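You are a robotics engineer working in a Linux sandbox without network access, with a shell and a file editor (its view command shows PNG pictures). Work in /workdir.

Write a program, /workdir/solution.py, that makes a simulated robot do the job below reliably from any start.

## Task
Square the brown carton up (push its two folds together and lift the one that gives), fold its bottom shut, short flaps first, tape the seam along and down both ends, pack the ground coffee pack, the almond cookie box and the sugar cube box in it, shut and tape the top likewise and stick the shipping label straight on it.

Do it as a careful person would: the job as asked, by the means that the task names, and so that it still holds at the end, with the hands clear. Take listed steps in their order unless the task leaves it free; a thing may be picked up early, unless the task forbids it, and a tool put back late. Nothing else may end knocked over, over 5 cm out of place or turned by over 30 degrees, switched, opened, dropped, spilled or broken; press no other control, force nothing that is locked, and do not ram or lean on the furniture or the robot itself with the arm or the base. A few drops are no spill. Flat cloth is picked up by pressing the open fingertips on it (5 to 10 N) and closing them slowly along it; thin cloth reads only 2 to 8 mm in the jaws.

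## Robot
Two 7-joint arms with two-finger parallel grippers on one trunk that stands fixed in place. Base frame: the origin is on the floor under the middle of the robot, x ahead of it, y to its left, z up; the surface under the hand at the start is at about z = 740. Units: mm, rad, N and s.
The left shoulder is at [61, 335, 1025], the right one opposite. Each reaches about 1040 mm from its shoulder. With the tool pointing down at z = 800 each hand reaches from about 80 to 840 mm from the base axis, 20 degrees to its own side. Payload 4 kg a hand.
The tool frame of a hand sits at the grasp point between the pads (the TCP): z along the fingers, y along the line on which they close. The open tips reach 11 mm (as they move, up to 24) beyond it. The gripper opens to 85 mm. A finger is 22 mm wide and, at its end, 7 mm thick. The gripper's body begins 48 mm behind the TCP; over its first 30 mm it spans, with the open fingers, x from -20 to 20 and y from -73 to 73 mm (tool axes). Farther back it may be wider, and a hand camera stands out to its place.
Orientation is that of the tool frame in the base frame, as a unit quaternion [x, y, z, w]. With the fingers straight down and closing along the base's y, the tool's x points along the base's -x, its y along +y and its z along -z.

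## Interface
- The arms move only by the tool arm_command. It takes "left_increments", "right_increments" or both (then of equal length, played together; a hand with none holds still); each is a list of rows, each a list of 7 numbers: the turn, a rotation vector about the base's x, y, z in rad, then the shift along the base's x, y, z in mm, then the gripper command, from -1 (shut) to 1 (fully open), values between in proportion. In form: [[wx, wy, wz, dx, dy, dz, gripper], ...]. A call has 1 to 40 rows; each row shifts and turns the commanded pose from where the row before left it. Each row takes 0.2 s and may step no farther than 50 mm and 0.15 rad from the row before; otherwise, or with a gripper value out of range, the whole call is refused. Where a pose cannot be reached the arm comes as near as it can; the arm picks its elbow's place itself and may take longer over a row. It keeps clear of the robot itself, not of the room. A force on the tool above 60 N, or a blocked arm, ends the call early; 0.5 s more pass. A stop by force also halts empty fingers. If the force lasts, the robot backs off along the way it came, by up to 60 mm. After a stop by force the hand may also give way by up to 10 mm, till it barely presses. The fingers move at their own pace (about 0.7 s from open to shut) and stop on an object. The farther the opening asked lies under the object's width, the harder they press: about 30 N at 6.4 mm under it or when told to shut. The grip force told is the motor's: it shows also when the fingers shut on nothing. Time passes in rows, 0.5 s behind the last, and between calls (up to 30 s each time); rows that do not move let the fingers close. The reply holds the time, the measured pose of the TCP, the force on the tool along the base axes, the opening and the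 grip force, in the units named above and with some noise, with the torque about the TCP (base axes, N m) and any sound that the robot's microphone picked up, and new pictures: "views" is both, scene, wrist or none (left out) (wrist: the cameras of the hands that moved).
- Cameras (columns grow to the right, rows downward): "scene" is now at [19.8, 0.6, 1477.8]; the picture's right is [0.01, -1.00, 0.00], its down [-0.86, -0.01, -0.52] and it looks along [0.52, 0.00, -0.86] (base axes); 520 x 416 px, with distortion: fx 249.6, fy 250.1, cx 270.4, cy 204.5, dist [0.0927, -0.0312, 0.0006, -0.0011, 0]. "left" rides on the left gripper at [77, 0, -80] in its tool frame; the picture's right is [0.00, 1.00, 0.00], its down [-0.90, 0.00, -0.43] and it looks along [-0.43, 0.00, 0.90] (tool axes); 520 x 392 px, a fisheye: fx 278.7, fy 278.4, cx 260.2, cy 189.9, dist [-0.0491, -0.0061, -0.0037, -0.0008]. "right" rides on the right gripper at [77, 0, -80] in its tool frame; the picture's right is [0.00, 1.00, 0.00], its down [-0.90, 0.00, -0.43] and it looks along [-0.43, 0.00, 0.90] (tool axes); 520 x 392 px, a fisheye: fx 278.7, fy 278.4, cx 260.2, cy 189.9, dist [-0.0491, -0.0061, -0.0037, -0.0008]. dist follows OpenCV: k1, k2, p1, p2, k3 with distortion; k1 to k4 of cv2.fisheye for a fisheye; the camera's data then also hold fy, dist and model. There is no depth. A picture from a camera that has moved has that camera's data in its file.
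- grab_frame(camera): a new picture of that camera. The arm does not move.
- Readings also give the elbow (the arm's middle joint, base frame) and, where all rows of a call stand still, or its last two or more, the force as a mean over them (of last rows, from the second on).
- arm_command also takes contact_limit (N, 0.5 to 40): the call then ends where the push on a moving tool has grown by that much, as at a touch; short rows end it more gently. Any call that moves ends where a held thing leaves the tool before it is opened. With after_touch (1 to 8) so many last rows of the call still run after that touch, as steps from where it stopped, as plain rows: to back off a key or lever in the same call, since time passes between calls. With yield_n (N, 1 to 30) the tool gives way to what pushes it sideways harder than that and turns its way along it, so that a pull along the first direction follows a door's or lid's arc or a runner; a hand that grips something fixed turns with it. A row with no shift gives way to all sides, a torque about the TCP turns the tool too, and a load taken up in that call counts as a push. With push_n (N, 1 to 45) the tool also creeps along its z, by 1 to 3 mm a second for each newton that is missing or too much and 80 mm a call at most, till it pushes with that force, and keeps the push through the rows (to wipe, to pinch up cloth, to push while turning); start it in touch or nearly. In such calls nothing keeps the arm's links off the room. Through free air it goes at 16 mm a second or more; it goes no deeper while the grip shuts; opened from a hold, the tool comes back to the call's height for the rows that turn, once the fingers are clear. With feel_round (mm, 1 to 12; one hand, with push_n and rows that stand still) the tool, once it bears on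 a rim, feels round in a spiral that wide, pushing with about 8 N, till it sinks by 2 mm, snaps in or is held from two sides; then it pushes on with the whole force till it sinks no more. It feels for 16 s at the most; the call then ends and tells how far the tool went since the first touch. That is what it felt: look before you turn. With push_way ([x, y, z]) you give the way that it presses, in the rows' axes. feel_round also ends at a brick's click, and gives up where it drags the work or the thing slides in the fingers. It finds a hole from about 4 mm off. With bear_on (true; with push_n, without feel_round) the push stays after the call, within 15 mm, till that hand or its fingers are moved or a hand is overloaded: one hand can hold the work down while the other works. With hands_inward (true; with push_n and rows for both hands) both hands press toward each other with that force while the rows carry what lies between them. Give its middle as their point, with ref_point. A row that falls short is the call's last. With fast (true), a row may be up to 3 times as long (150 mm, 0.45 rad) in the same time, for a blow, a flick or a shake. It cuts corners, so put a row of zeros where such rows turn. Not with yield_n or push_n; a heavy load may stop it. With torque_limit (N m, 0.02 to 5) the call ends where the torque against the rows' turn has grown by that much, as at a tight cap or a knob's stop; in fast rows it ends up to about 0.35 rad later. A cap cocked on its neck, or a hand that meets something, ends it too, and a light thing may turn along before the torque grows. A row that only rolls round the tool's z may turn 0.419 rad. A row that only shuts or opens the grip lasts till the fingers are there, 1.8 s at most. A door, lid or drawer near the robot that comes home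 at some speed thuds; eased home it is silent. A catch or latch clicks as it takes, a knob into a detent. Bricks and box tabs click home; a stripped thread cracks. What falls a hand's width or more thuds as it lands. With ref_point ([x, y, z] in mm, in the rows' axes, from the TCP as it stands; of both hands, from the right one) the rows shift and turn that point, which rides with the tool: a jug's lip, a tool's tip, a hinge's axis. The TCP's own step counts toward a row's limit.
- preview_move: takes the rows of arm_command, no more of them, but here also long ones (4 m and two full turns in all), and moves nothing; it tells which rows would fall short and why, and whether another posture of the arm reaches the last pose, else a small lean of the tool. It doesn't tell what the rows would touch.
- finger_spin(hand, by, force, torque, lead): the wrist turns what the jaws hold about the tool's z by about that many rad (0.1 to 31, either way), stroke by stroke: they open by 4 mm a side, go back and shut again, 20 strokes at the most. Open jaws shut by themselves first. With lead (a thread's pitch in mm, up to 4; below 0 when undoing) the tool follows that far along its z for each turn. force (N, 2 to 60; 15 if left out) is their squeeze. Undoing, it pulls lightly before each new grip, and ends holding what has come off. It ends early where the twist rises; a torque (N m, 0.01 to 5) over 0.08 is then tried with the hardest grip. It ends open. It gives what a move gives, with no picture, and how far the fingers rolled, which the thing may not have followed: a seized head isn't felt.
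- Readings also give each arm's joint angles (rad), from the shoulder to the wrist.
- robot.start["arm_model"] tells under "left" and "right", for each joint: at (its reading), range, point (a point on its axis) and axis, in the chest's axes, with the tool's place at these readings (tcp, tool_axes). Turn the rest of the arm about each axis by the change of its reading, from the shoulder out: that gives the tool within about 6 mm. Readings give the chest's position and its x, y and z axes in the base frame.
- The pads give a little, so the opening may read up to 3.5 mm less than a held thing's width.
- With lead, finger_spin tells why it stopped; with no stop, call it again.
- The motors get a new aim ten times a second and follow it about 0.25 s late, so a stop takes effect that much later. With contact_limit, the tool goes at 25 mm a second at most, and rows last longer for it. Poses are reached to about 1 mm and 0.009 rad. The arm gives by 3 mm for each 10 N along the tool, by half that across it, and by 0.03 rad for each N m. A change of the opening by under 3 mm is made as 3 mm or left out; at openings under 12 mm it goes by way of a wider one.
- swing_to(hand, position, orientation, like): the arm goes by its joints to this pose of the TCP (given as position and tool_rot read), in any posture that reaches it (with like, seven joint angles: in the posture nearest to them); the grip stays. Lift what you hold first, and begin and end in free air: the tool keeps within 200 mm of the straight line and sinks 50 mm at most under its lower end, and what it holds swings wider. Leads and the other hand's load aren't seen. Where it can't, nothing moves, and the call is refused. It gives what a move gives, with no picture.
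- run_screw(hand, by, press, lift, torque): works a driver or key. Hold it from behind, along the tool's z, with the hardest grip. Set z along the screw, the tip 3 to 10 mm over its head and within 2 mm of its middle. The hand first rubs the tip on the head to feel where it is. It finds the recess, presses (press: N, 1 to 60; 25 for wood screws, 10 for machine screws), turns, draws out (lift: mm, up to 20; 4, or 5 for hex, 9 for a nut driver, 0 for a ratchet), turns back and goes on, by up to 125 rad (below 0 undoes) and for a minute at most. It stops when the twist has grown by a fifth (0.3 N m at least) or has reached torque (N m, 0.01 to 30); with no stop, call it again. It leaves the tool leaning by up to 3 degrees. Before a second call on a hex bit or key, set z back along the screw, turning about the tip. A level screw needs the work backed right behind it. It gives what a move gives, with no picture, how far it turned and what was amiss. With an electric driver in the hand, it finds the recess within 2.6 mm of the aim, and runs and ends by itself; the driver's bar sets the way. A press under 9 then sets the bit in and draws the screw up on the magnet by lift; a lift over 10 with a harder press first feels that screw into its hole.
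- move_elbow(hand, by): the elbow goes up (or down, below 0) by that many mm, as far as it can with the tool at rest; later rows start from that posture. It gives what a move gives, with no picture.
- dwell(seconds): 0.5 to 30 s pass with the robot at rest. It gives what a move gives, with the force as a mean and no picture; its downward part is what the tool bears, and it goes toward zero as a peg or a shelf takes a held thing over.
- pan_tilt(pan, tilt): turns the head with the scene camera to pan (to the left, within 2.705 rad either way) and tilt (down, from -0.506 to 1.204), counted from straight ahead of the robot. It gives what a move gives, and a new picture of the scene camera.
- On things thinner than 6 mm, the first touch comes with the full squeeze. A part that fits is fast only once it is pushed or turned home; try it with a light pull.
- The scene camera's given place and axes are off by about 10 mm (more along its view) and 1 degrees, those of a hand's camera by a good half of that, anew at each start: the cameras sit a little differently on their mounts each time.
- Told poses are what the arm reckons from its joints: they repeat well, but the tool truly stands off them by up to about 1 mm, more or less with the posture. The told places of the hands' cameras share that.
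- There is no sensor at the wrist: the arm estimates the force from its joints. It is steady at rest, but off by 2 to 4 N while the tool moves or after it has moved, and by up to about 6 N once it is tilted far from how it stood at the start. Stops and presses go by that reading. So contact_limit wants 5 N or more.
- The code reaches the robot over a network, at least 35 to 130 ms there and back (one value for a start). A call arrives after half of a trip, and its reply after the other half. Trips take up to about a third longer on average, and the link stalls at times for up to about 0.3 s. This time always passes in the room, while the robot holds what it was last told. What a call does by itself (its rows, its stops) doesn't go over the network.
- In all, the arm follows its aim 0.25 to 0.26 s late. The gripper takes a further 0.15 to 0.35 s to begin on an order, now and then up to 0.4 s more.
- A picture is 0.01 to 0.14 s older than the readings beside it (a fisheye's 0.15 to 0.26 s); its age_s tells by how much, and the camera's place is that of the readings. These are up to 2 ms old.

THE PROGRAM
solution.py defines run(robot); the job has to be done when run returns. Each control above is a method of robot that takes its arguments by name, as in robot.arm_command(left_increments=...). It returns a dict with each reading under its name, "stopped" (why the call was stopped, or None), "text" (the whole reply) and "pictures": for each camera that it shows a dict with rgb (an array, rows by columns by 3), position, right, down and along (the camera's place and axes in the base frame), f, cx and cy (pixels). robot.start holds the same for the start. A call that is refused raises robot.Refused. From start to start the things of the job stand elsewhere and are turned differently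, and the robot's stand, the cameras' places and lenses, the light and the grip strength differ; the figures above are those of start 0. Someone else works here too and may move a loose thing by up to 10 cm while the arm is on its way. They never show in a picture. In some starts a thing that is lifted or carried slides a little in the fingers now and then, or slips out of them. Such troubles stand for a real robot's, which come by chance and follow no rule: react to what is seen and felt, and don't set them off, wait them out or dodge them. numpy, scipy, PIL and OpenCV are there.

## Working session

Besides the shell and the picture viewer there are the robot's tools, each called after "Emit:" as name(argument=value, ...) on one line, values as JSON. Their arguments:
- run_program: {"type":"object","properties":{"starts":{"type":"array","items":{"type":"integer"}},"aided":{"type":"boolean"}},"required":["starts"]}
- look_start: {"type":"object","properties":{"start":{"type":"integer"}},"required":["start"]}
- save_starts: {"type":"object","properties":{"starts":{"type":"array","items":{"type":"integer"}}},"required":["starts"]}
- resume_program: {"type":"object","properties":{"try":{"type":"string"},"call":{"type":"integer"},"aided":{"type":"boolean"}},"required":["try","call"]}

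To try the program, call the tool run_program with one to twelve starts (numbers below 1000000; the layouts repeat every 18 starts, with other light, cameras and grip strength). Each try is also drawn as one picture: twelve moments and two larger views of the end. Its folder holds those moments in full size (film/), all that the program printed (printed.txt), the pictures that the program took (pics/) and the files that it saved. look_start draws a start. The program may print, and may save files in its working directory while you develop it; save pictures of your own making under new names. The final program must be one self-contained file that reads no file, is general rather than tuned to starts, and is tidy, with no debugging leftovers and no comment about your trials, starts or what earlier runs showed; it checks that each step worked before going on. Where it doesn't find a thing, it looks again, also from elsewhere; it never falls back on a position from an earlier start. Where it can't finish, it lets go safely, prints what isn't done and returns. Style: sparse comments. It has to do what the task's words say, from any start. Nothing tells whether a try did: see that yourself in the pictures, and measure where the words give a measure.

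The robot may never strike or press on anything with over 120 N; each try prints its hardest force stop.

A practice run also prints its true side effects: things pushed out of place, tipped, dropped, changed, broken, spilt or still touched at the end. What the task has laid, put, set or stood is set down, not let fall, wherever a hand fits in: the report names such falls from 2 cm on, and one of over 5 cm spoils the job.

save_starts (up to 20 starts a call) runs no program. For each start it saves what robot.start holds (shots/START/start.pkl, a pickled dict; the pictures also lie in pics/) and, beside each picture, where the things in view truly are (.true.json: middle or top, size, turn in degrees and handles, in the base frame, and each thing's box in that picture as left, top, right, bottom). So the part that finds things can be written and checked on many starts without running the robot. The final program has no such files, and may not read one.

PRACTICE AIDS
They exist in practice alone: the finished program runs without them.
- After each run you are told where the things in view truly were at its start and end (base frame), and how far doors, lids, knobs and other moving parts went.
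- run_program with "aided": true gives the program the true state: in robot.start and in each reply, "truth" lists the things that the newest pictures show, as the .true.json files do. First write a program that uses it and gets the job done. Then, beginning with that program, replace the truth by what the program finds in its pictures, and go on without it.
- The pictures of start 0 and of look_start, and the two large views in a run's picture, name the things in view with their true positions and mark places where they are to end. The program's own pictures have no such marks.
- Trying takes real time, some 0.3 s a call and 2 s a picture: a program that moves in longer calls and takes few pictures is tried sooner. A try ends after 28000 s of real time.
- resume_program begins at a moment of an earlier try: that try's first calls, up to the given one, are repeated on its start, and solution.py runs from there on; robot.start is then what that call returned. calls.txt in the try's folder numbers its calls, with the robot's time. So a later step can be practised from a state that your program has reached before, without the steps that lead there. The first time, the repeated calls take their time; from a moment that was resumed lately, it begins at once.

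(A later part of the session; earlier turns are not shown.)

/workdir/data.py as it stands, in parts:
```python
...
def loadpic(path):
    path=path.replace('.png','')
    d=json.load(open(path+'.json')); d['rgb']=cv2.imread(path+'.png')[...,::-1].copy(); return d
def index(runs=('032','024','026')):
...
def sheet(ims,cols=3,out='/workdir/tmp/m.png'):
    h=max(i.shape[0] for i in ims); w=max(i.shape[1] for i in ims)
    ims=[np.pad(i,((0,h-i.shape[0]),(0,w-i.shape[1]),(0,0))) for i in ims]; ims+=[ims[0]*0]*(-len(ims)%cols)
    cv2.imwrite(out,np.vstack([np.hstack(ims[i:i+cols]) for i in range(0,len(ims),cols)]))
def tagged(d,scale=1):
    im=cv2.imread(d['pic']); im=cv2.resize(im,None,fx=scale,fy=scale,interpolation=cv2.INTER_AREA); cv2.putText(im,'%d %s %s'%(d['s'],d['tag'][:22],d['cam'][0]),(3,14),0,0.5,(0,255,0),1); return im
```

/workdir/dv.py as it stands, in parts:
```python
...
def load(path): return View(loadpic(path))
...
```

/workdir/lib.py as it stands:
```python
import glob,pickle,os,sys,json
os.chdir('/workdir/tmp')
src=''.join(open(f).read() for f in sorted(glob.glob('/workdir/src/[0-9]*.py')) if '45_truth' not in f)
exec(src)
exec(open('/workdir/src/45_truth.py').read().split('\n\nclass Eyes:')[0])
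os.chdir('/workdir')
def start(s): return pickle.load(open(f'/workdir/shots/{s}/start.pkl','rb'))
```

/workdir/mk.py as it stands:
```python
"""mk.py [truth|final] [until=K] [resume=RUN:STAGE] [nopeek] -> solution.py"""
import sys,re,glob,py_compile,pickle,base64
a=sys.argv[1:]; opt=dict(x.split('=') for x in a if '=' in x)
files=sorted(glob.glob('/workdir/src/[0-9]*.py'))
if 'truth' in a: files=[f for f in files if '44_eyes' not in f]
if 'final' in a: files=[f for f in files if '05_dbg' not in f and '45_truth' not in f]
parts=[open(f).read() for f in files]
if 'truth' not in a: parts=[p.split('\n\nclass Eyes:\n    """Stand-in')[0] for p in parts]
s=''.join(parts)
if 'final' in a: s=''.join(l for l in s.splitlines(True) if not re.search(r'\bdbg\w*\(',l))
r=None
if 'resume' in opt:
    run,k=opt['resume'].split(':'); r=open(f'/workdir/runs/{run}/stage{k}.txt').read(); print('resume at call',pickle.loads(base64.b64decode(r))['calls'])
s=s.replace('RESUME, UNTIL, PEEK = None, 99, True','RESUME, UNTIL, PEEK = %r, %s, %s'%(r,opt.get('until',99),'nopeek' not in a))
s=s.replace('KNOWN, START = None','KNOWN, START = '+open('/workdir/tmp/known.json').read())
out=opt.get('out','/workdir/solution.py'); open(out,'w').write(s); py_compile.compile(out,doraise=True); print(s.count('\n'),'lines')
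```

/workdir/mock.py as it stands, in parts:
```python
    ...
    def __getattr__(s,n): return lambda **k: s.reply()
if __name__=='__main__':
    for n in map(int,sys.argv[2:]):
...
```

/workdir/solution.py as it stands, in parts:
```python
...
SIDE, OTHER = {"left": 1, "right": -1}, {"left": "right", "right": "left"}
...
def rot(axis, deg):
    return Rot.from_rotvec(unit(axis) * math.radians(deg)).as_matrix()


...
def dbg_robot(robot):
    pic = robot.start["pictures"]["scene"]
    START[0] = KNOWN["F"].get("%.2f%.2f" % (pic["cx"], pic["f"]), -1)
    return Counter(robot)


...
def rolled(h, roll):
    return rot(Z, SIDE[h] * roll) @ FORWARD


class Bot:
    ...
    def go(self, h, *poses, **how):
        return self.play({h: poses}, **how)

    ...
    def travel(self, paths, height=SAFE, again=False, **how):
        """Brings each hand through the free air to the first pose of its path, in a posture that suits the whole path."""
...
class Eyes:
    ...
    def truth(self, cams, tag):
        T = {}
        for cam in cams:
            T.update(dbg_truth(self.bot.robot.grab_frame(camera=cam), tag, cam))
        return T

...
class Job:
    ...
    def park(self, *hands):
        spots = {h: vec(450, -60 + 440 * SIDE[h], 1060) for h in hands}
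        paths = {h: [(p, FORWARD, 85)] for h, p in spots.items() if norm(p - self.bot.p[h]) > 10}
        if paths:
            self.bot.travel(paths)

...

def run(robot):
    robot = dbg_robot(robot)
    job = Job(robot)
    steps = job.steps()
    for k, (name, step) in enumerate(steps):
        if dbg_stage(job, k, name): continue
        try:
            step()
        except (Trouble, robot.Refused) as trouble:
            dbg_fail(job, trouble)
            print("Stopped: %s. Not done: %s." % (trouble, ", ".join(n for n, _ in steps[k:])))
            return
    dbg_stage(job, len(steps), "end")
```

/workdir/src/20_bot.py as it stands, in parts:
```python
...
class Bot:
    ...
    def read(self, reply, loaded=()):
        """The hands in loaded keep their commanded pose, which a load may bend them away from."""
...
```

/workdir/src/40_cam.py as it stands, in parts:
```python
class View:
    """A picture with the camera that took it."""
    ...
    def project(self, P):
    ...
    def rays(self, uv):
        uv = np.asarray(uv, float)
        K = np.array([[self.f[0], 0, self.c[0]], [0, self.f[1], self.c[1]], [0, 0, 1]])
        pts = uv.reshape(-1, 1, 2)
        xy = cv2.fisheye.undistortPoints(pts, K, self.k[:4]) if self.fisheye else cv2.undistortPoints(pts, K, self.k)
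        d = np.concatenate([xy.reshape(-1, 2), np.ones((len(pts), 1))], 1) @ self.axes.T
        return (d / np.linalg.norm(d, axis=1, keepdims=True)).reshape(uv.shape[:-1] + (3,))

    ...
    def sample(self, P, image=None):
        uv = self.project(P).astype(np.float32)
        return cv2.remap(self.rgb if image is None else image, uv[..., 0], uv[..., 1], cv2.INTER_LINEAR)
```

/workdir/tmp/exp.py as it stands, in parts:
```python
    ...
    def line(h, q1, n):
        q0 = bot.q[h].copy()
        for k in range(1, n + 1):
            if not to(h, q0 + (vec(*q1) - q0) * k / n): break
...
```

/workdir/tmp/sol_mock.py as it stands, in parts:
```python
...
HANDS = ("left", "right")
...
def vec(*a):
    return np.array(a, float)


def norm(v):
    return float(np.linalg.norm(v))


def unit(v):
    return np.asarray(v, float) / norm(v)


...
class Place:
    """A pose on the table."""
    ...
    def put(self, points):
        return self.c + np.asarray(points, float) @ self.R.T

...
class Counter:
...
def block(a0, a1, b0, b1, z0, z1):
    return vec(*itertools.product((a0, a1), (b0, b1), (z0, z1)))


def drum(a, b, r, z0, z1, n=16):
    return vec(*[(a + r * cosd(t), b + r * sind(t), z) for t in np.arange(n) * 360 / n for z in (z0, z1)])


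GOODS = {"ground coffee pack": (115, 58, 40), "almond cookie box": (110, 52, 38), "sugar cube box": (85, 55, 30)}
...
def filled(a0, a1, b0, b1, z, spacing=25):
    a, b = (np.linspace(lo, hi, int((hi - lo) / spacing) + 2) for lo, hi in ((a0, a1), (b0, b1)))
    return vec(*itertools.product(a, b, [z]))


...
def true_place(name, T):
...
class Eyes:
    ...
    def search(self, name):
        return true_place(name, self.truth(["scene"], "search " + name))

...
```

```bash
cd /workdir; cat > tmp/v1.py <<'E'
exec(open('/workdir/data.py').read())
D=index()
from collections import Counter
print(Counter((d['tag'] if not d['tag'].startswith('peek') else 'peek',d['cam']) for d in D))
print(sorted(set(d['run'] for d in D)))
d=[d for d in D if d['tag']=='closer'][0]
print(d['hands'], list(d['truth'].items())[:2])
print({k:v for k,v in loadpic(d['pic']).items() if k!='rgb'})
sheet([tagged(d) for d in D if d['tag']=='survey' and d['run'].startswith('032')][:6],3)
E
python3 tmp/v1.py
```

```text
Counter({('peek', 'scene'): 341, ('peek', 'left'): 75, ('gun', 'right'): 66, ('find flat carton', 'left'): 48, ('find flat carton', 'right'): 48, ('find flat carton', 'scene'): 47, ('find tape gun', 'right'): 44, ('carton open', 'scene'): 41, ('peek', 'right'): 34, ('carton shut, bottom up', 'scene'): 27, ('carton open, bottom up', 'right'): 25, ('carton open, bottom up', 'scene'): 25, ('carton open', 'right'): 21, ('closer', 'left'): 20, ('carton open', 'left'): 20, ('carton shut', 'scene'): 20, ('find sugar cube box', 'left'): 17, ('calibrate', 'left'): 16, ('calibrate', 'right'): 16, ('survey', 'scene'): 16, ('closer', 'right'): 16, ('carton lying', 'right'): 16, ('carton lying', 'scene'): 16, ('carton shut, bottom up', 'left'): 15, ('find sugar cube box', 'right'): 13, ('carton shut,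 bottom up', 'right'): 12, ('carton shut', 'right'): 12, ('find ground coffee pack', 'left'): 11, ('held ground coffee pack', 'left'): 9, ('find almond cookie box', 'left'): 8, ('carton shut', 'left'): 8, ('find label', 'left'): 7, ('held label', 'left'): 7, ('held almond cookie box', 'left'): 6, ('held sugar cube box', 'left'): 5, ('find almond cookie box', 'right'): 5, ('held almond cookie box', 'right'): 5, ('find ground coffee pack', 'right'): 4, ('held sugar cube box', 'right'): 3, ('held ground coffee pack', 'right'): 2})
['024_start14', '024_start17', '024_start9', '026_start14', '026_start9', '032_start0', '032_start1', '032_start10', '032_start12', '032_start13', '032_start15', '032_start2', '032_start3', '032_start5', '032_start6', '032_start8']
{} [('ground coffee pack', {'name': 'ground coffee pack', 'centre': [381.0, 84.0, 760.0], 'size': [115.0, 58.0, 40.0], 'yaw': 1.0, 'tilt': 0, 'foot_top_z': [740.0, 780.0]}), ('inside', {'name': 'brown carton inside', 'top': [387.0, -149.0, 813.0], 'size': [188.0, 128.0], 'yaw': -72.0})]
{'position': [658.4, 169.4, 1110.5], 'right': [0.0048, -1.0, -0.0031], 'down': [-0.9, -0.0058, 0.4358], 'along': [-0.4358, 0.0007, -0.9], 'f': 278.7, 'cx': 260.2, 'cy': 189.9, 'fy': 278.4, 'dist': [-0.0491, -0.0061, -0.0037, -0.0008], 'model': 'fisheye', 'age_s': 0.171}
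```

View /workdir/tmp/m.png

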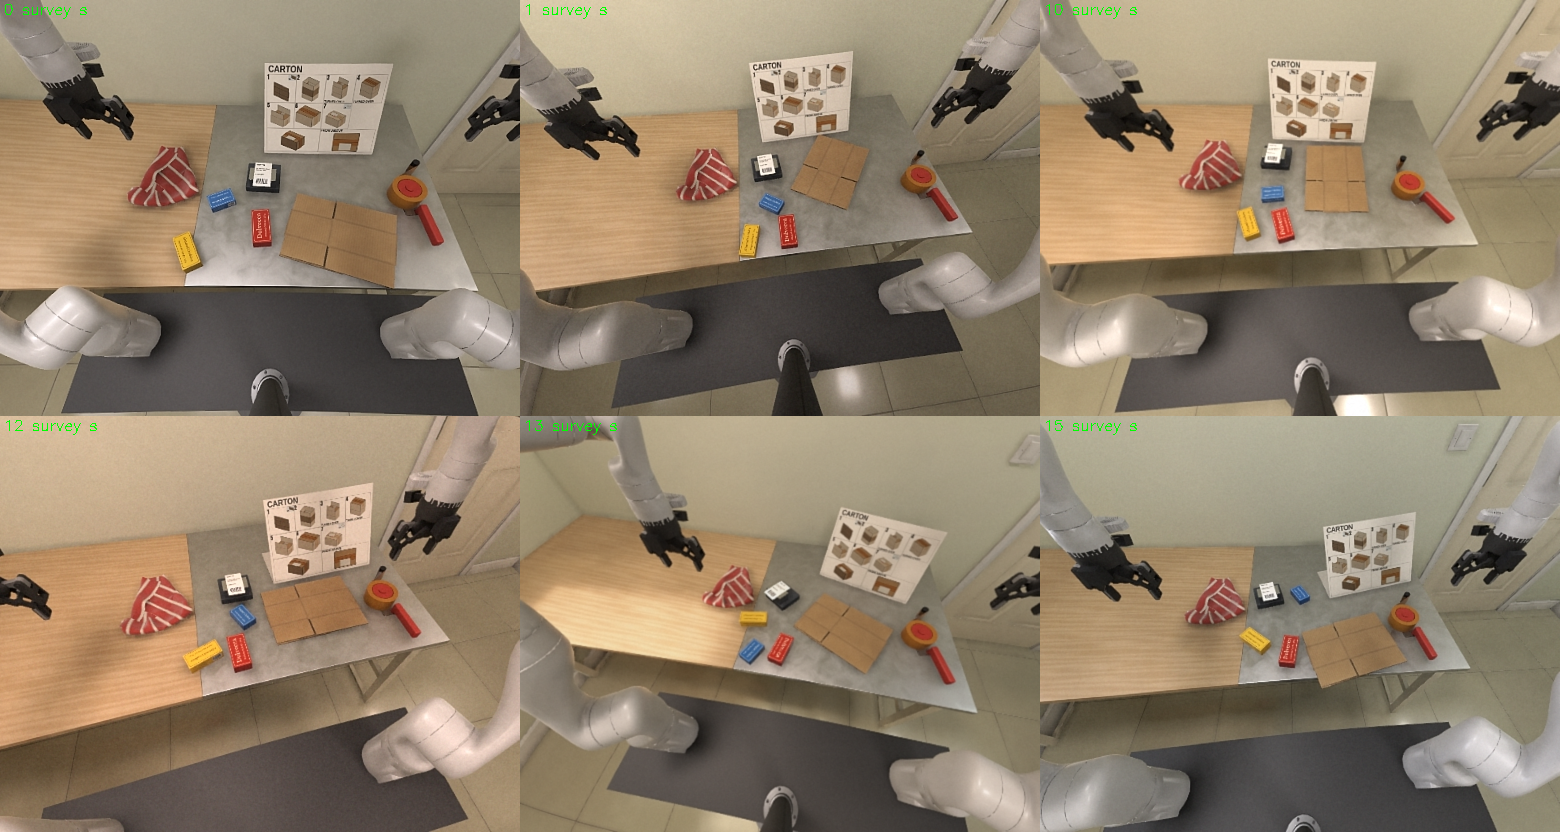

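```bash
cd /workdir; cat > tmp/v2.py <<'E'
exec(open('/workdir/data.py').read())
D=index()
import sys
run=sys.argv[1]; pat=sys.argv[2]; cols=int(sys.argv[3]); sc=float(sys.argv[4]); n=int(sys.argv[5]) if len(sys.argv)>5 else 99
L=[d for d in D if re.search(run,d['run']+'$') and re.search(pat,d['tag']+' '+d['cam'])]
print(len(L)); sheet([tagged(d,sc) for d in L[:n]],cols)
E
python3 tmp/v2.py '032_start6' '^(calib|closer|find).* (left|right)' 4 0.8 16
```

```text
20
```

View /workdir/tmp/m.png

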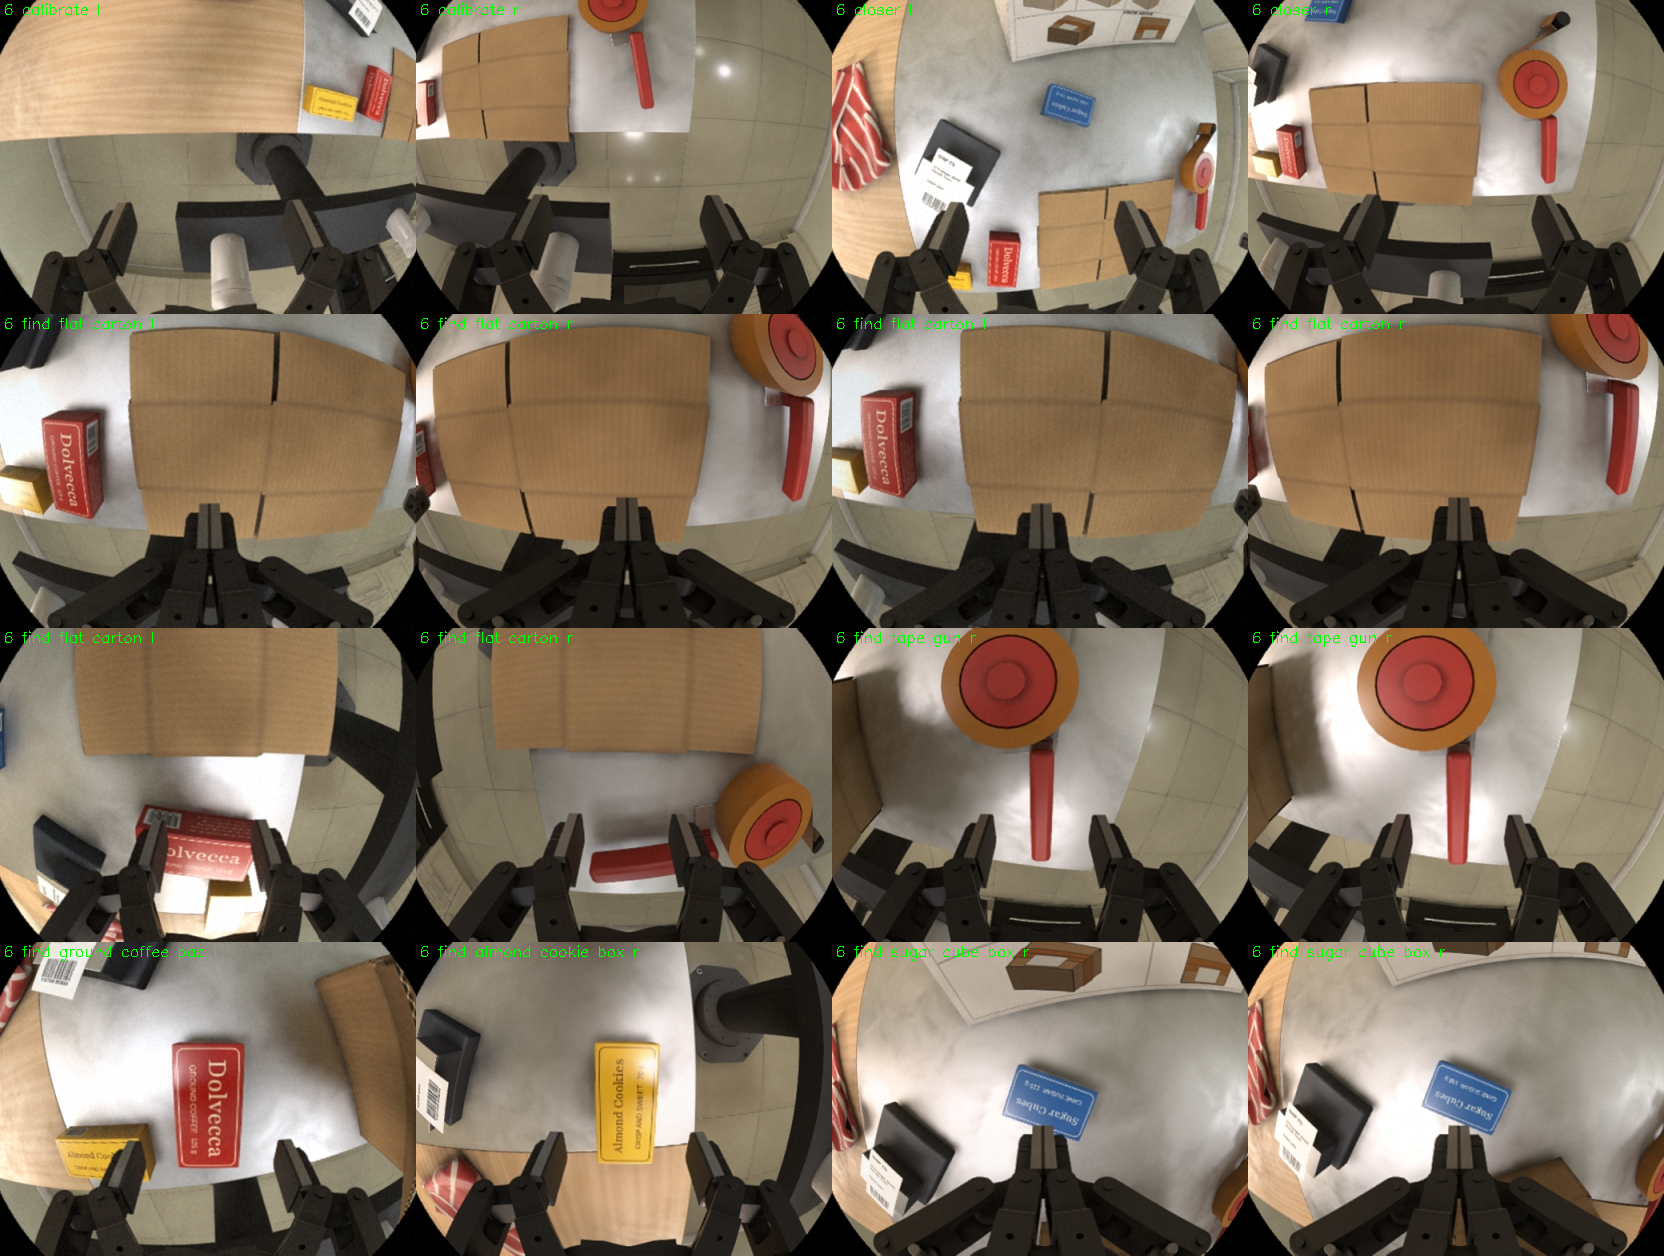

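```bash
cd /workdir; python3 tmp/v2.py '032_start6' '^(carton|gun|held|find label).* (left|right)' 5 0.66 25
```

```text
23
```

View /workdir/tmp/m.png

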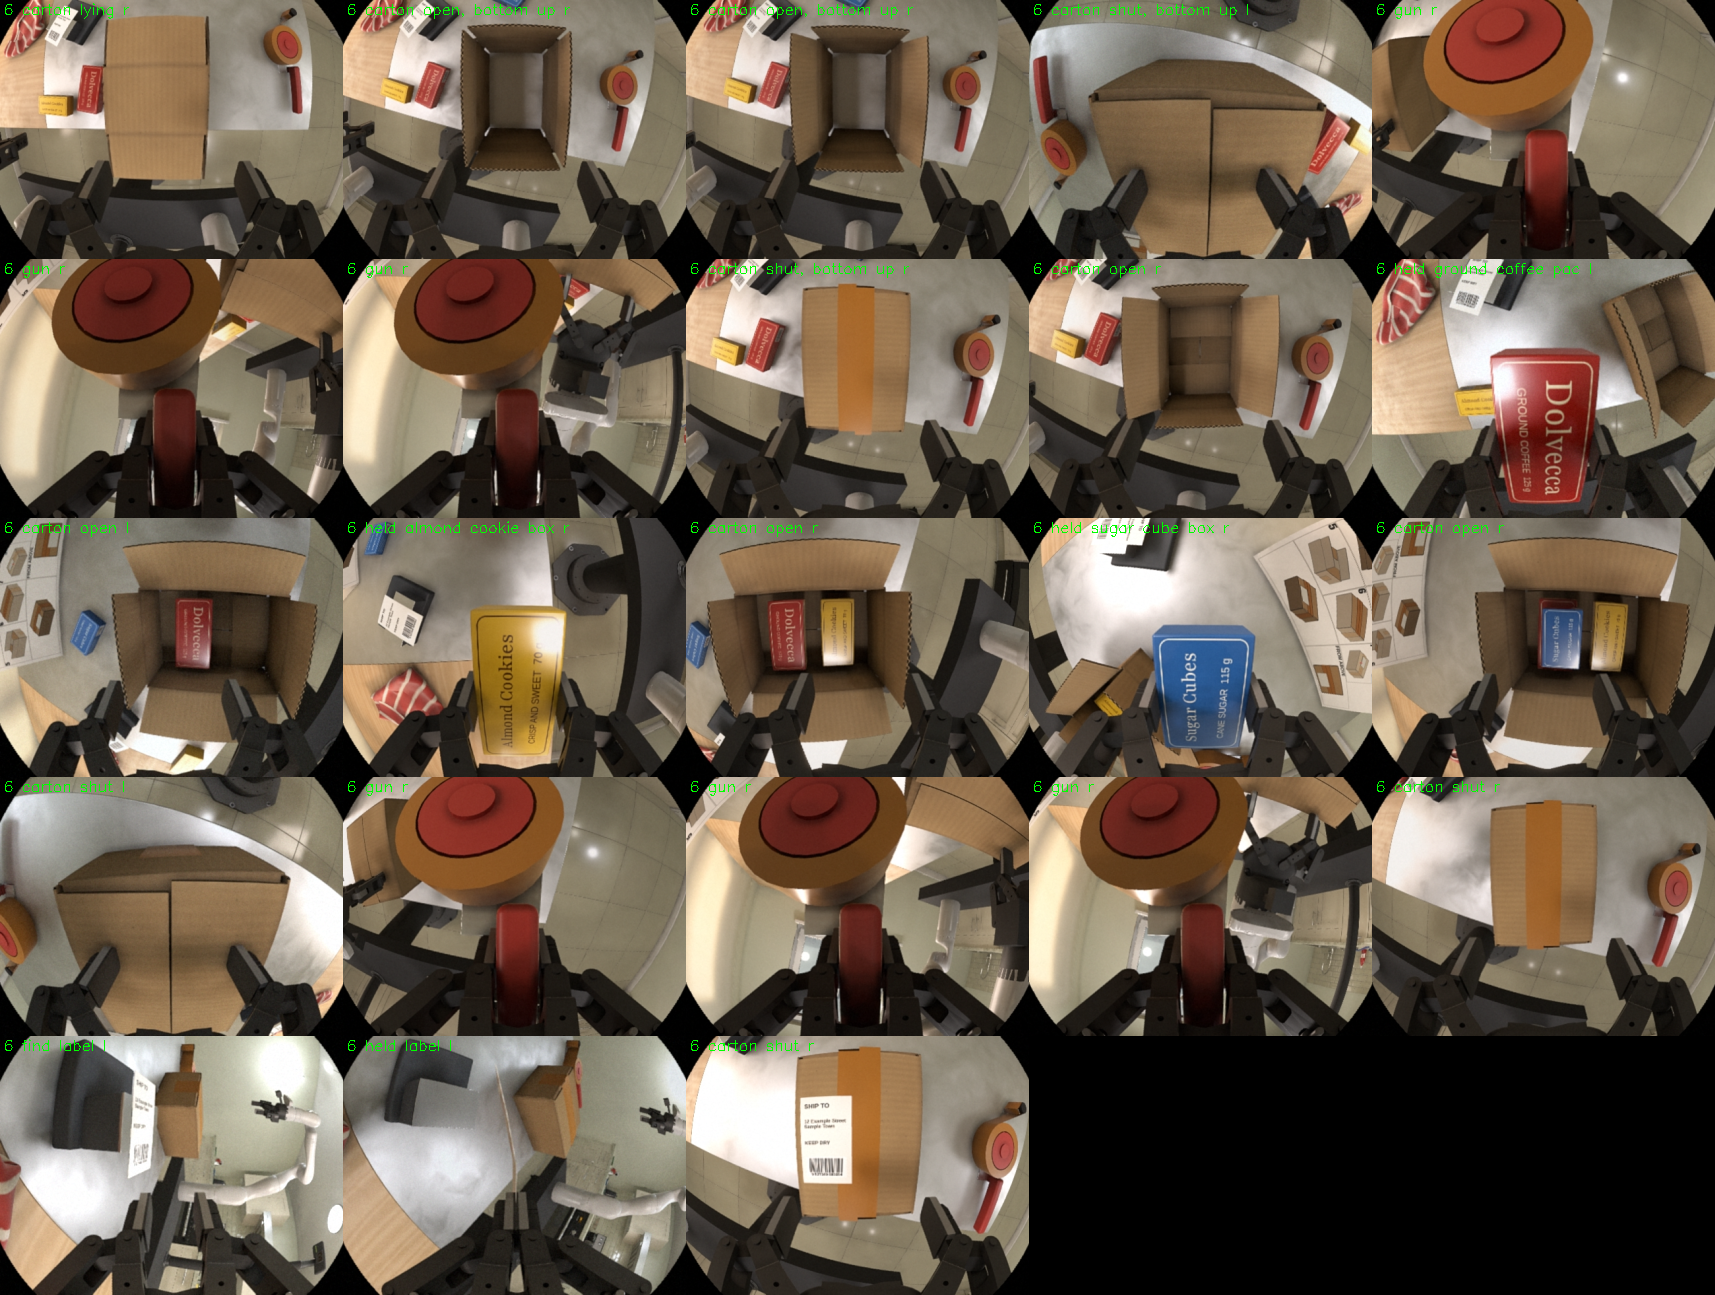

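```bash
cd /workdir; ls shots | wc -l; ls shots/0 shots/0/pics; cat > tmp/c1.py <<'E'
exec(open('/workdir/data.py').read())
def T_of(s,cam='scene'):
    f=glob.glob(f'/workdir/shots/{s}/pics/*{cam}.true.json')[0]; t=json.load(open(f)); t=t if isinstance(t,list) else t.get('things',t)
    return {x['name'].replace('brown carton ',''):x for x in t}
def feat(rgb):
    v=np.log(rgb.astype(float)+4); return np.stack([v[...,0]-v[...,1],v[...,1]-v[...,2],v[...,1]],-1)
if __name__=='__main__':
  rows={}
  for s in range(54):
    st=start(s); v=View(st['pictures']['scene']); T=T_of(s)
    def med(P):
        return np.median(feat(v.sample(P[None])[0]),0)
    out={}
    for n,sz in GOODS.items():
        p=true_place(n,T)
        if p: out[n]=med(p.put(filled(-30,30,-12,12,sz[2],4)))
    p=true_place('flat carton',T)
    if p: out['carton']=med(p.put(filled(-70,210,-90,90,8,10)))
    p=true_place('tape gun',T)
    if p:
        out['hub']=med(p.put(filled(18,48,-5,25,56,4))); out['roll']=med(p.put(drum(33,10,47,55,55,40)))
    p=true_place('leaflet',T)
    if p: out['leaf']=med(p.put(vec(*[(96+k*0.7,y,130+k) for k in range(-60,60,8) for y in range(-170,170,10)])))
    f=feat(v.sample(Place(0,0,0).put(filled(400,850,-450,100,0,8))[None])[0]); f=f[(f[:,0]<0.2)&(f[:,0]>-0.1)&(f[:,2]>4.3)]
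    out['steel']=np.median(f,0)
    f=feat(v.sample(Place(0,0,0).put(filled(450,800,500,700,0,8))[None])[0]); f=f[(f[:,0]>0.12)&(f[:,2]>4.5)]
    if len(f): out['wood']=np.median(f,0)
    for n,c in out.items(): rows.setdefault(n,[]).append(np.r_[c,c-out['steel']])
  for n,r in rows.items():
    r=np.array(r); print('%-18s'%n,len(r),'lo',np.percentile(r,4,0),'hi',np.percentile(r,96,0))
E
python3 tmp/c1.py
```

```text
63
shots/0:
pics
start.pkl

shots/0/pics:
000_left.json
000_left.png
000_left.true.json
000_right.json
000_right.png
000_right.true.json
000_scene.json
000_scene.png
000_scene.true.json
ground coffee pack 54 lo [ 0.77  0.14  4.16  0.72  0.06 -0.71] hi [ 1.07  0.28  4.62  0.99  0.13 -0.33]
almond cookie box  54 lo [0.06 0.7  4.97 0.03 0.57 0.09] hi [0.29 1.25 5.44 0.2  1.1  0.55]
sugar cube box     54 lo [-0.41 -0.39  4.44 -0.47 -0.48 -0.36] hi [-0.22 -0.24  4.95 -0.27 -0.35  0.06]
carton             50 lo [ 0.2   0.31  4.71  0.17  0.23 -0.13] hi [0.32 0.43 5.06 0.21 0.27 0.09]
hub                43 lo [ 0.56  0.16  3.85  0.52  0.06 -0.95] hi [ 1.11  0.5   4.45  1.03  0.41 -0.51]
roll               43 lo [ 0.16  0.17  4.2   0.08  0.07 -0.65] hi [ 0.52  0.72  4.77  0.44  0.59 -0.17]
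leaf               12 lo [ 0.04  0.08  4.71 -0.   -0.02 -0.06] hi [0.15 0.16 5.36 0.03 0.   0.31]
steel              54 lo [0.01 0.06 4.76 0.   0.   0.  ] hi [0.13 0.16 5.11 0.   0.   0.  ]
wood               54 lo [0.16 0.23 4.92 0.11 0.16 0.06] hi [0.26 0.36 5.36 0.16 0.21 0.42]
```

```bash
cd /workdir; cat > tmp/c2.py <<'E'
exec(open('/workdir/tmp/c1.py').read().split("if __name__")[0])
D=index()
for run in ('032_start6','032_start13','032_start2','032_start15'):
  for cam in ('left','right'):
    out=[]
    for d in D:
        if d['run']!=run or d['cam']!=cam or d['tag'].startswith(('peek','gun')): continue
        v=View(loadpic(d['pic']))
        P=Place(0,0,0).put(filled(380,850,-450,100,0,6)); uv=v.project(P); ok=(uv[:,1]<240)&(uv[:,1]>0)&(np.abs(uv[:,0]-260)<230)
        f=feat(v.sample(P[ok][None])[0]) if ok.sum()>200 else np.zeros((0,3))
        f=f[(np.abs(f[:,0]-0.03)<0.12)&(np.abs(f[:,1]-0.05)<0.15)&(f[:,2]>4.4)&(f[:,2]<5.45)]
        if len(f)>300: out.append('%.2f,%.2f,%.1f'%tuple(np.median(f,0)))
    print(run,cam,' '.join(out[:14]))
ims=[]
for d in D:
    if d['tag']=='closer' and d['cam']=='left' and d['run'].startswith('032') and len(ims)<4:
        im=cv2.imread(d['pic']); v=View(loadpic(d['pic']))
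        im=(255*(im/255.)**0.6).astype(np.uint8)
        im=cv2.resize(im[225:392],None,fx=3,fy=3,interpolation=cv2.INTER_CUBIC)
        v.eye=vec(77,0,-80); v.axes=np.column_stack([Y,unit([-0.9,0,-0.43]),unit([-0.43,0,0.9])])
        for s in (1,-1):
            B=block(-11,11,42.5*s,49.5*s,-26.5,11); uv=(v.project(B)-[0,225]+0.5)*3-0.5
            for i,j in itertools.combinations(range(8),2):
                if bin(i^j).count('1')==1: cv2.line(im,tuple(int(x) for x in uv[i]),tuple(int(x) for x in uv[j]),(0,255,0),1)
        ims.append(im)
sheet(ims[:3],1)
E
python3 tmp/c2.py
```

```text
032_start6 left 0.01,0.03,5.1 0.01,0.03,5.2 0.02,0.04,5.0 0.03,0.04,5.0 0.04,0.11,5.0 0.01,0.04,5.0 0.02,0.05,5.0 0.02,0.06,5.0 0.03,0.09,4.9 0.01,0.05,5.0 0.00,0.02,5.3 0.00,0.01,5.1
032_start6 right 0.07,0.08,5.1 0.06,0.07,5.1 0.07,0.08,5.0 0.07,0.07,5.1 0.07,0.14,4.8 0.05,0.09,5.0 0.06,0.09,4.9 0.06,0.10,4.9 0.07,0.09,4.8 0.06,0.06,5.2 0.05,0.09,5.0 0.06,0.10,4.9 0.06,0.13,4.9 0.07,0.12,4.9
032_start13 left 0.05,0.09,5.1 0.08,0.12,5.0 0.10,0.17,5.0 0.07,0.11,5.1 0.10,0.14,4.9 0.10,0.14,5.0 0.10,0.16,5.1 0.09,0.11,5.1 0.09,0.14,5.0 0.10,0.16,5.0 0.08,0.12,5.0 0.10,0.14,5.0 0.10,0.16,5.1 0.09,0.11,5.1
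032_start13 right 0.09,0.12,5.2 0.09,0.11,5.1 0.09,0.14,4.8 0.08,0.10,4.9 0.09,0.13,5.0 0.10,0.13,5.0 0.10,0.10,5.0 0.09,0.13,5.0 0.09,0.14,4.9 0.10,0.12,4.9 0.10,0.09,5.2 0.09,0.13,5.0 0.08,0.11,5.0
032_start2 left 0.08,0.07,5.0 0.08,0.07,5.1 0.08,0.10,4.9 0.08,0.10,4.9 0.10,0.09,5.1 0.08,0.14,4.9 0.09,0.12,4.9 0.09,0.11,4.8 0.10,0.08,5.2 0.10,0.09,5.0 0.09,0.10,4.8 0.10,0.11,4.9 0.08,0.10,5.0 0.09,0.10,4.8
032_start2 right 0.07,0.05,5.2 0.07,0.06,5.0 0.07,0.10,4.9 0.08,0.09,5.0 0.09,0.10,5.0 0.08,0.09,5.0 0.09,0.10,5.0 0.09,0.10,5.1 0.08,0.09,5.0 0.09,0.10,5.1 0.08,0.10,5.0 0.08,0.10,5.1
032_start15 left 0.03,0.05,5.1 0.04,0.05,5.1 0.04,0.03,5.1 0.04,0.03,5.1 0.05,0.09,4.9 0.05,0.06,5.0 0.05,0.07,4.9 0.06,0.08,4.9 0.04,0.05,5.1 0.04,0.06,5.1 0.04,0.07,5.0
032_start15 right 0.05,0.03,5.0 0.05,0.03,5.1 0.06,0.04,5.0 0.05,0.05,5.0 0.06,0.11,4.8 0.05,0.09,4.9 0.06,0.09,4.9 0.06,0.08,4.8 0.05,0.07,4.8 0.05,0.05,5.0 0.05,0.09,4.9 0.05,0.08,4.9 0.04,0.10,4.9 0.05,0.11,4.8
```

View /workdir/tmp/m.png

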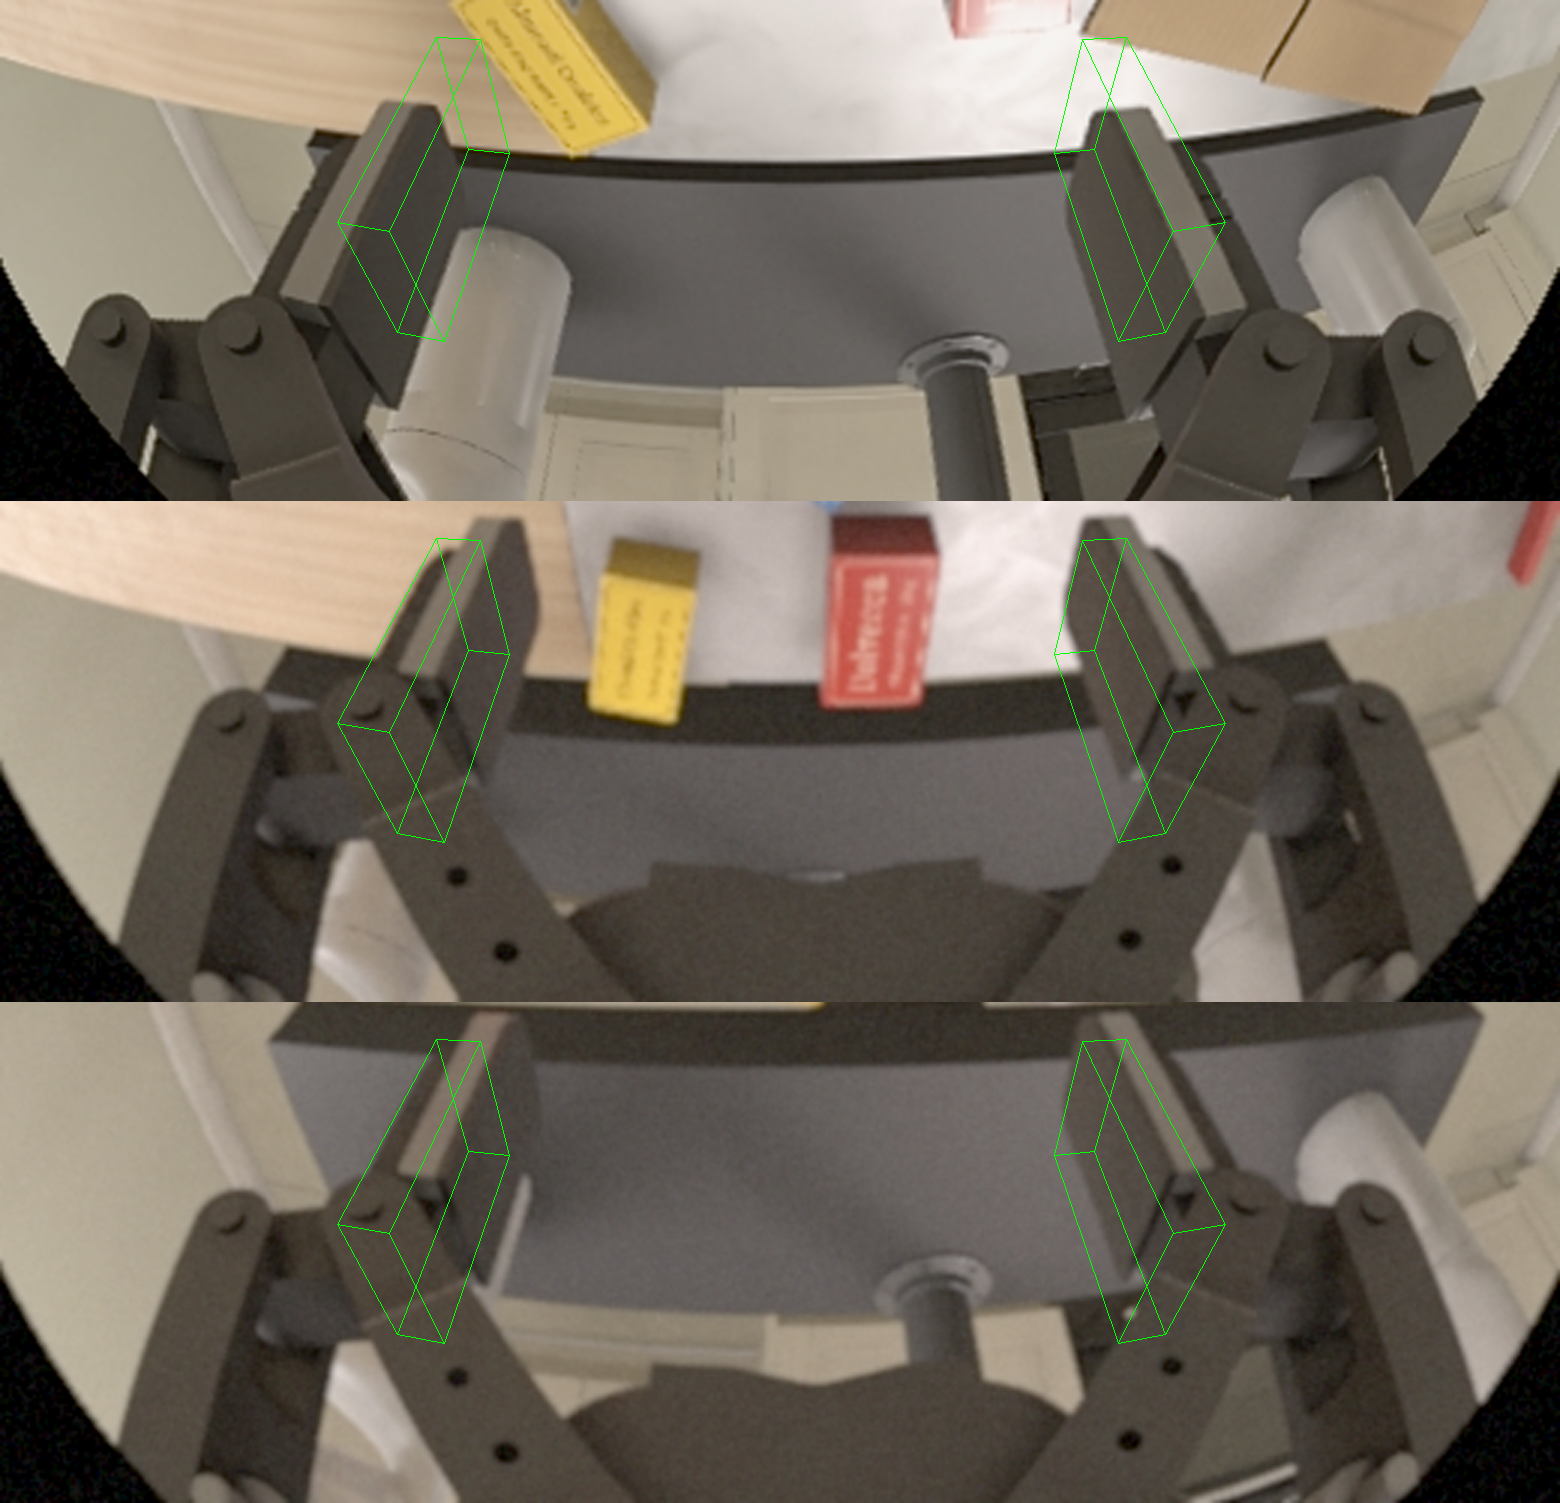

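```bash
cd /workdir; cat > tmp/cal1.py <<'E'
exec(open('/workdir/data.py').read())
from scipy.optimize import least_squares
import time
def mount_error(views,verbose=False):
    sift, marks, pairs = cv2.SIFT_create(contrastThreshold=0.02), [], []
    for v in views:
        keys, words = sift.detectAndCompute(cv2.cvtColor(v.rgb[:235], cv2.COLOR_RGB2GRAY), None)
        marks.append((v, v.rays([k.pt for k in keys]) @ v.axes, words))
    for (a, ra, wa), (b, rb, wb) in itertools.combinations(marks, 2):
        i, j = np.array([(m.queryIdx, m.trainIdx) for m, n in cv2.BFMatcher().knnMatch(wa, wb, k=2) if m.distance < 0.8 * n.distance], int).reshape(-1, 2).T
        if norm(a.eye-b.eye)>30: pairs.append((a, ra[i], b, rb[j]))
    def gaps(x):
        turn, out = Rot.from_rotvec(x[3:]/100).as_matrix(), []
        for a, ra, b, rb in pairs:
            base = unit(b.eye + b.axes @ x[:3] - a.eye - a.axes @ x[:3])
            na, nb = np.cross(base, ra @ (a.axes @ turn).T), np.cross(base, rb @ (b.axes @ turn).T)
            out.append(280 * (np.cross(na, nb) @ base) / np.sqrt((na**2).sum(1) + (nb**2).sum(1)))
        return np.concatenate([*out, x * [0.1, 0.1, 0.1, 0.5, 0.5, 0.5]])
    x = np.zeros(6)
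    for scale in (6, 2, 0.6):
        r = least_squares(gaps, x, loss="cauchy", f_scale=scale); x=r.x
    g=gaps(x)[:-6]; n=(np.abs(g)<1).sum(); cov=np.linalg.inv(r.jac.T@r.jac)*0.25
    return x,n,len(g),np.median(np.abs(g[np.abs(g)<2])),np.sqrt(np.diag(cov))
if __name__=='__main__':
  D=index(); out={}
  for run in sorted(set(d['run'] for d in D)):
    for cam in HANDS:
        L=[d for d in D if d['run']==run and d['cam']==cam and d['tag'].startswith(('calib','closer','find','carton open, b','carton lying','carton shut, b','carton open','held'))]
        t=time.time(); x,n,m,e,sd=mount_error([View(loadpic(d['pic'])) for d in L[:14]])
        print(run,cam[0],len(L),x,n,m,'%.2f'%e,sd,'%.1fs'%(time.time()-t)); out[run,cam]=x
  pickle.dump(out,open('tmp/mounts.pkl','wb'))
E
python3 tmp/cal1.py
```

```text
024_start14 l 16 [ 2.15  0.76 -5.52  0.67 -0.18 -0.87] 251 2504 0.35 [0.24 0.36 1.02 0.07 0.09 0.05] 2.0s
024_start14 r 11 [  0.19  16.57 -20.87   0.45   1.31  -0.71] 290 1816 0.44 [0.31 1.01 2.3  0.14 0.13 0.13] 2.2s
024_start17 l 18 [-1.22  8.71 -0.96  1.62 -0.99  0.89] 192 2043 0.53 [0.25 0.28 0.7  0.05 0.07 0.09] 3.7s
024_start17 r 13 [-55.69 -23.86  51.22   0.86  12.85   7.14] 194 2292 0.74 [0.11 0.57 2.03 0.09 0.1  0.12] 3.3s
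024_start9 l 16 [-2.22 -0.8   9.53  0.82  0.32 -0.43] 232 2325 0.32 [0.27 0.47 1.1  0.09 0.1  0.07] 3.8s
024_start9 r 11 [  98.42 -176.89  278.68    1.64   10.25    7.37] 105 1110 0.76 [0.71 1.48 3.13 0.24 0.18 0.22] 1.8s
026_start14 l 6 [-7.31  8.47  1.19 -1.55 -0.2  -7.4 ] 16 372 0.23 [0.7  2.6  5.29 0.18 0.15 0.18] 0.5s
026_start14 r 9 [ 4.54 15.09  2.57 -0.06  0.36  0.18] 89 1075 0.54 [0.23 1.41 2.98 0.15 0.16 0.18] 1.1s
026_start9 l 6 [-12.57  -1.56   0.76  -4.41  -1.26  -5.08] 17 412 0.54 [0.38 1.45 2.87 0.11 0.09 0.17] 0.5s
026_start9 r 9 [-39.24 -98.66 144.91   7.04 -19.42  -0.22] 34 542 0.74 [0.39 1.38 3.08 0.14 0.25 0.16] 1.1s
032_start0 l 6 [-57.36  23.14   0.77   2.05  26.75  11.99] 23 399 0.72 [0.13 2.47 5.11 0.18 0.13 0.18] 0.6s
032_start0 r 11 [-5.5   5.52 19.36  0.13 -0.51  1.55] 319 1529 0.29 [0.38 0.95 1.75 0.13 0.11 0.15] 2.4s
032_start1 l 15 [ -1.4    4.95 -10.57  -0.75  -0.78   0.06] 155 2053 0.49 [0.11 0.47 0.85 0.1  0.07 0.08] 3.5s
032_start1 r 17 [ 0.84 -3.62 -5.42 -1.43  0.62  0.43] 622 2764 0.33 [0.05 1.08 2.28 0.09 0.17 0.11] 3.8s
032_start10 l 8 [ 3.72  5.45  2.34 -0.75 -0.52  0.15] 117 926 0.29 [0.13 2.9  6.02 0.08 0.06 0.11] 0.7s
032_start10 r 8 [-19.92  22.46 -24.94   0.38   7.41  -0.23] 28 370 0.37 [0.38 2.54 5.49 0.22 0.14 0.33] 0.8s
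032_start12 l 21 [-0.6  -3.03 -0.83  0.04  0.77 -0.09] 383 3382 0.36 [0.14 0.31 0.89 0.06 0.06 0.06] 4.2s
032_start12 r 18 [ -4.32  -3.15 -15.55  -1.25   0.07   1.34] 817 3356 0.28 [0.53 0.9  1.34 0.09 0.08 0.09] 3.2s
032_start13 l 15 [-2.31  0.33  2.32  0.83 -1.28 -1.44] 184 1848 0.49 [0.22 0.23 0.53 0.07 0.06 0.12] 3.6s
032_start13 r 12 [ 24.1  -37.62  46.36   0.09  -6.29   0.81] 300 2206 0.74 [0.3  1.52 3.07 0.15 0.1  0.25] 2.1s
032_start15 l 11 [  -3.83  155.46 -264.43    1.88    3.68    1.71] 44 1433 0.70 [0.22 0.3  0.61 0.12 0.13 0.17] 1.8s
032_start15 r 22 [ 2.32  6.77  8.52  0.44 -1.01  0.22] 469 2700 0.34 [0.2  1.06 2.12 0.12 0.1  0.16] 4.1s
032_start2 l 19 [-15.92  31.12  17.08   4.74   3.48   1.62] 198 3035 0.77 [0.16 0.37 0.71 0.07 0.08 0.07] 7.8s
032_start2 r 14 [ 1.33  7.3   6.31 -1.32  1.24  0.53] 670 2505 0.23 [0.04 0.85 1.78 0.1  0.07 0.09] 5.3s
032_start3 l 6 [-26.97  37.69 -12.93   6.43  -7.78   5.73] 51 445 0.42 [0.25 1.38 2.72 0.15 0.14 0.12] 0.8s
032_start3 r 24 [-11.99  -1.29  22.5   -2.01  -0.51  -0.96] 782 2340 0.26 [0.33 0.49 1.64 0.08 0.07 0.16] 2.3s
032_start5 l 6 [  1.55  17.1  -59.17  -5.72   0.56  -1.82] 29 482 0.63 [0.49 1.87 3.33 0.13 0.17 0.14] 0.7s
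032_start5 r 9 [-11.21 -53.29  98.52  -0.78  12.33  -0.73] 153 911 0.51 [0.41 1.88 3.94 0.19 0.14 0.27] 1.3s
032_start6 l 11 [-36.54  15.59 -28.42   0.02   7.38   2.49] 93 1646 0.66 [0.09 0.37 0.76 0.11 0.07 0.09] 2.4s
032_start6 r 22 [  4.93   1.31 -39.72   0.3    0.65  -5.24] 610 3010 0.24 [0.34 0.79 1.67 0.08 0.09 0.1 ] 7.3s
032_start8 l 9 [ -2.52 -13.76  -7.     1.35   0.75  -0.69] 83 1067 0.57 [0.54 0.7  1.6  0.14 0.1  0.1 ] 1.1s
032_start8 r 20 [-31.88 -33.63 -24.03  -2.65   2.89  -3.06] 361 2790 0.67 [0.16 0.8  2.95 0.1  0.1  0.16] 5.7s
```

```bash
cd /workdir; cp solution.py tmp/solution_aided_032.py; python3 mk.py truth >/dev/null; python3 - <<'E'
s=open('/workdir/solution.py').read()
s=s[:s.index('def run(robot):')]+'''
def peering(h, point, away, roll, ahead, aside):
    R = rot(Y, -ahead) @ rot(X, -SIDE[h] * aside) @ rolled(h, roll)
    return point - R @ (vec(-0.43, 0, 0.9) * away + (77, 0, -80)), R, 85


def run(robot):
    robot = dbg_robot(robot)
    job = Job(robot)
    bot = job.bot
    job.park(*HANDS)
    T = job.eyes.truth(["scene"], "survey")
    for h in HANDS:
        spot = vec(480, 30, 760)
        views = [peering(h, spot, *v) for v in ((330, 0, 0, 0), (300, 0, 40, 0), (320, 75, 10, 0), (320, -75, 5, 35), (400, 0, 25, 30))]
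        bot.travel({h: views})
        for v in views:
            bot.go(h, v, settle=2)
            job.eyes.truth([h], "cal")
        job.park(h)
'''
open('/workdir/solution.py','w').write(s)
E
```

```text
(no output)
```

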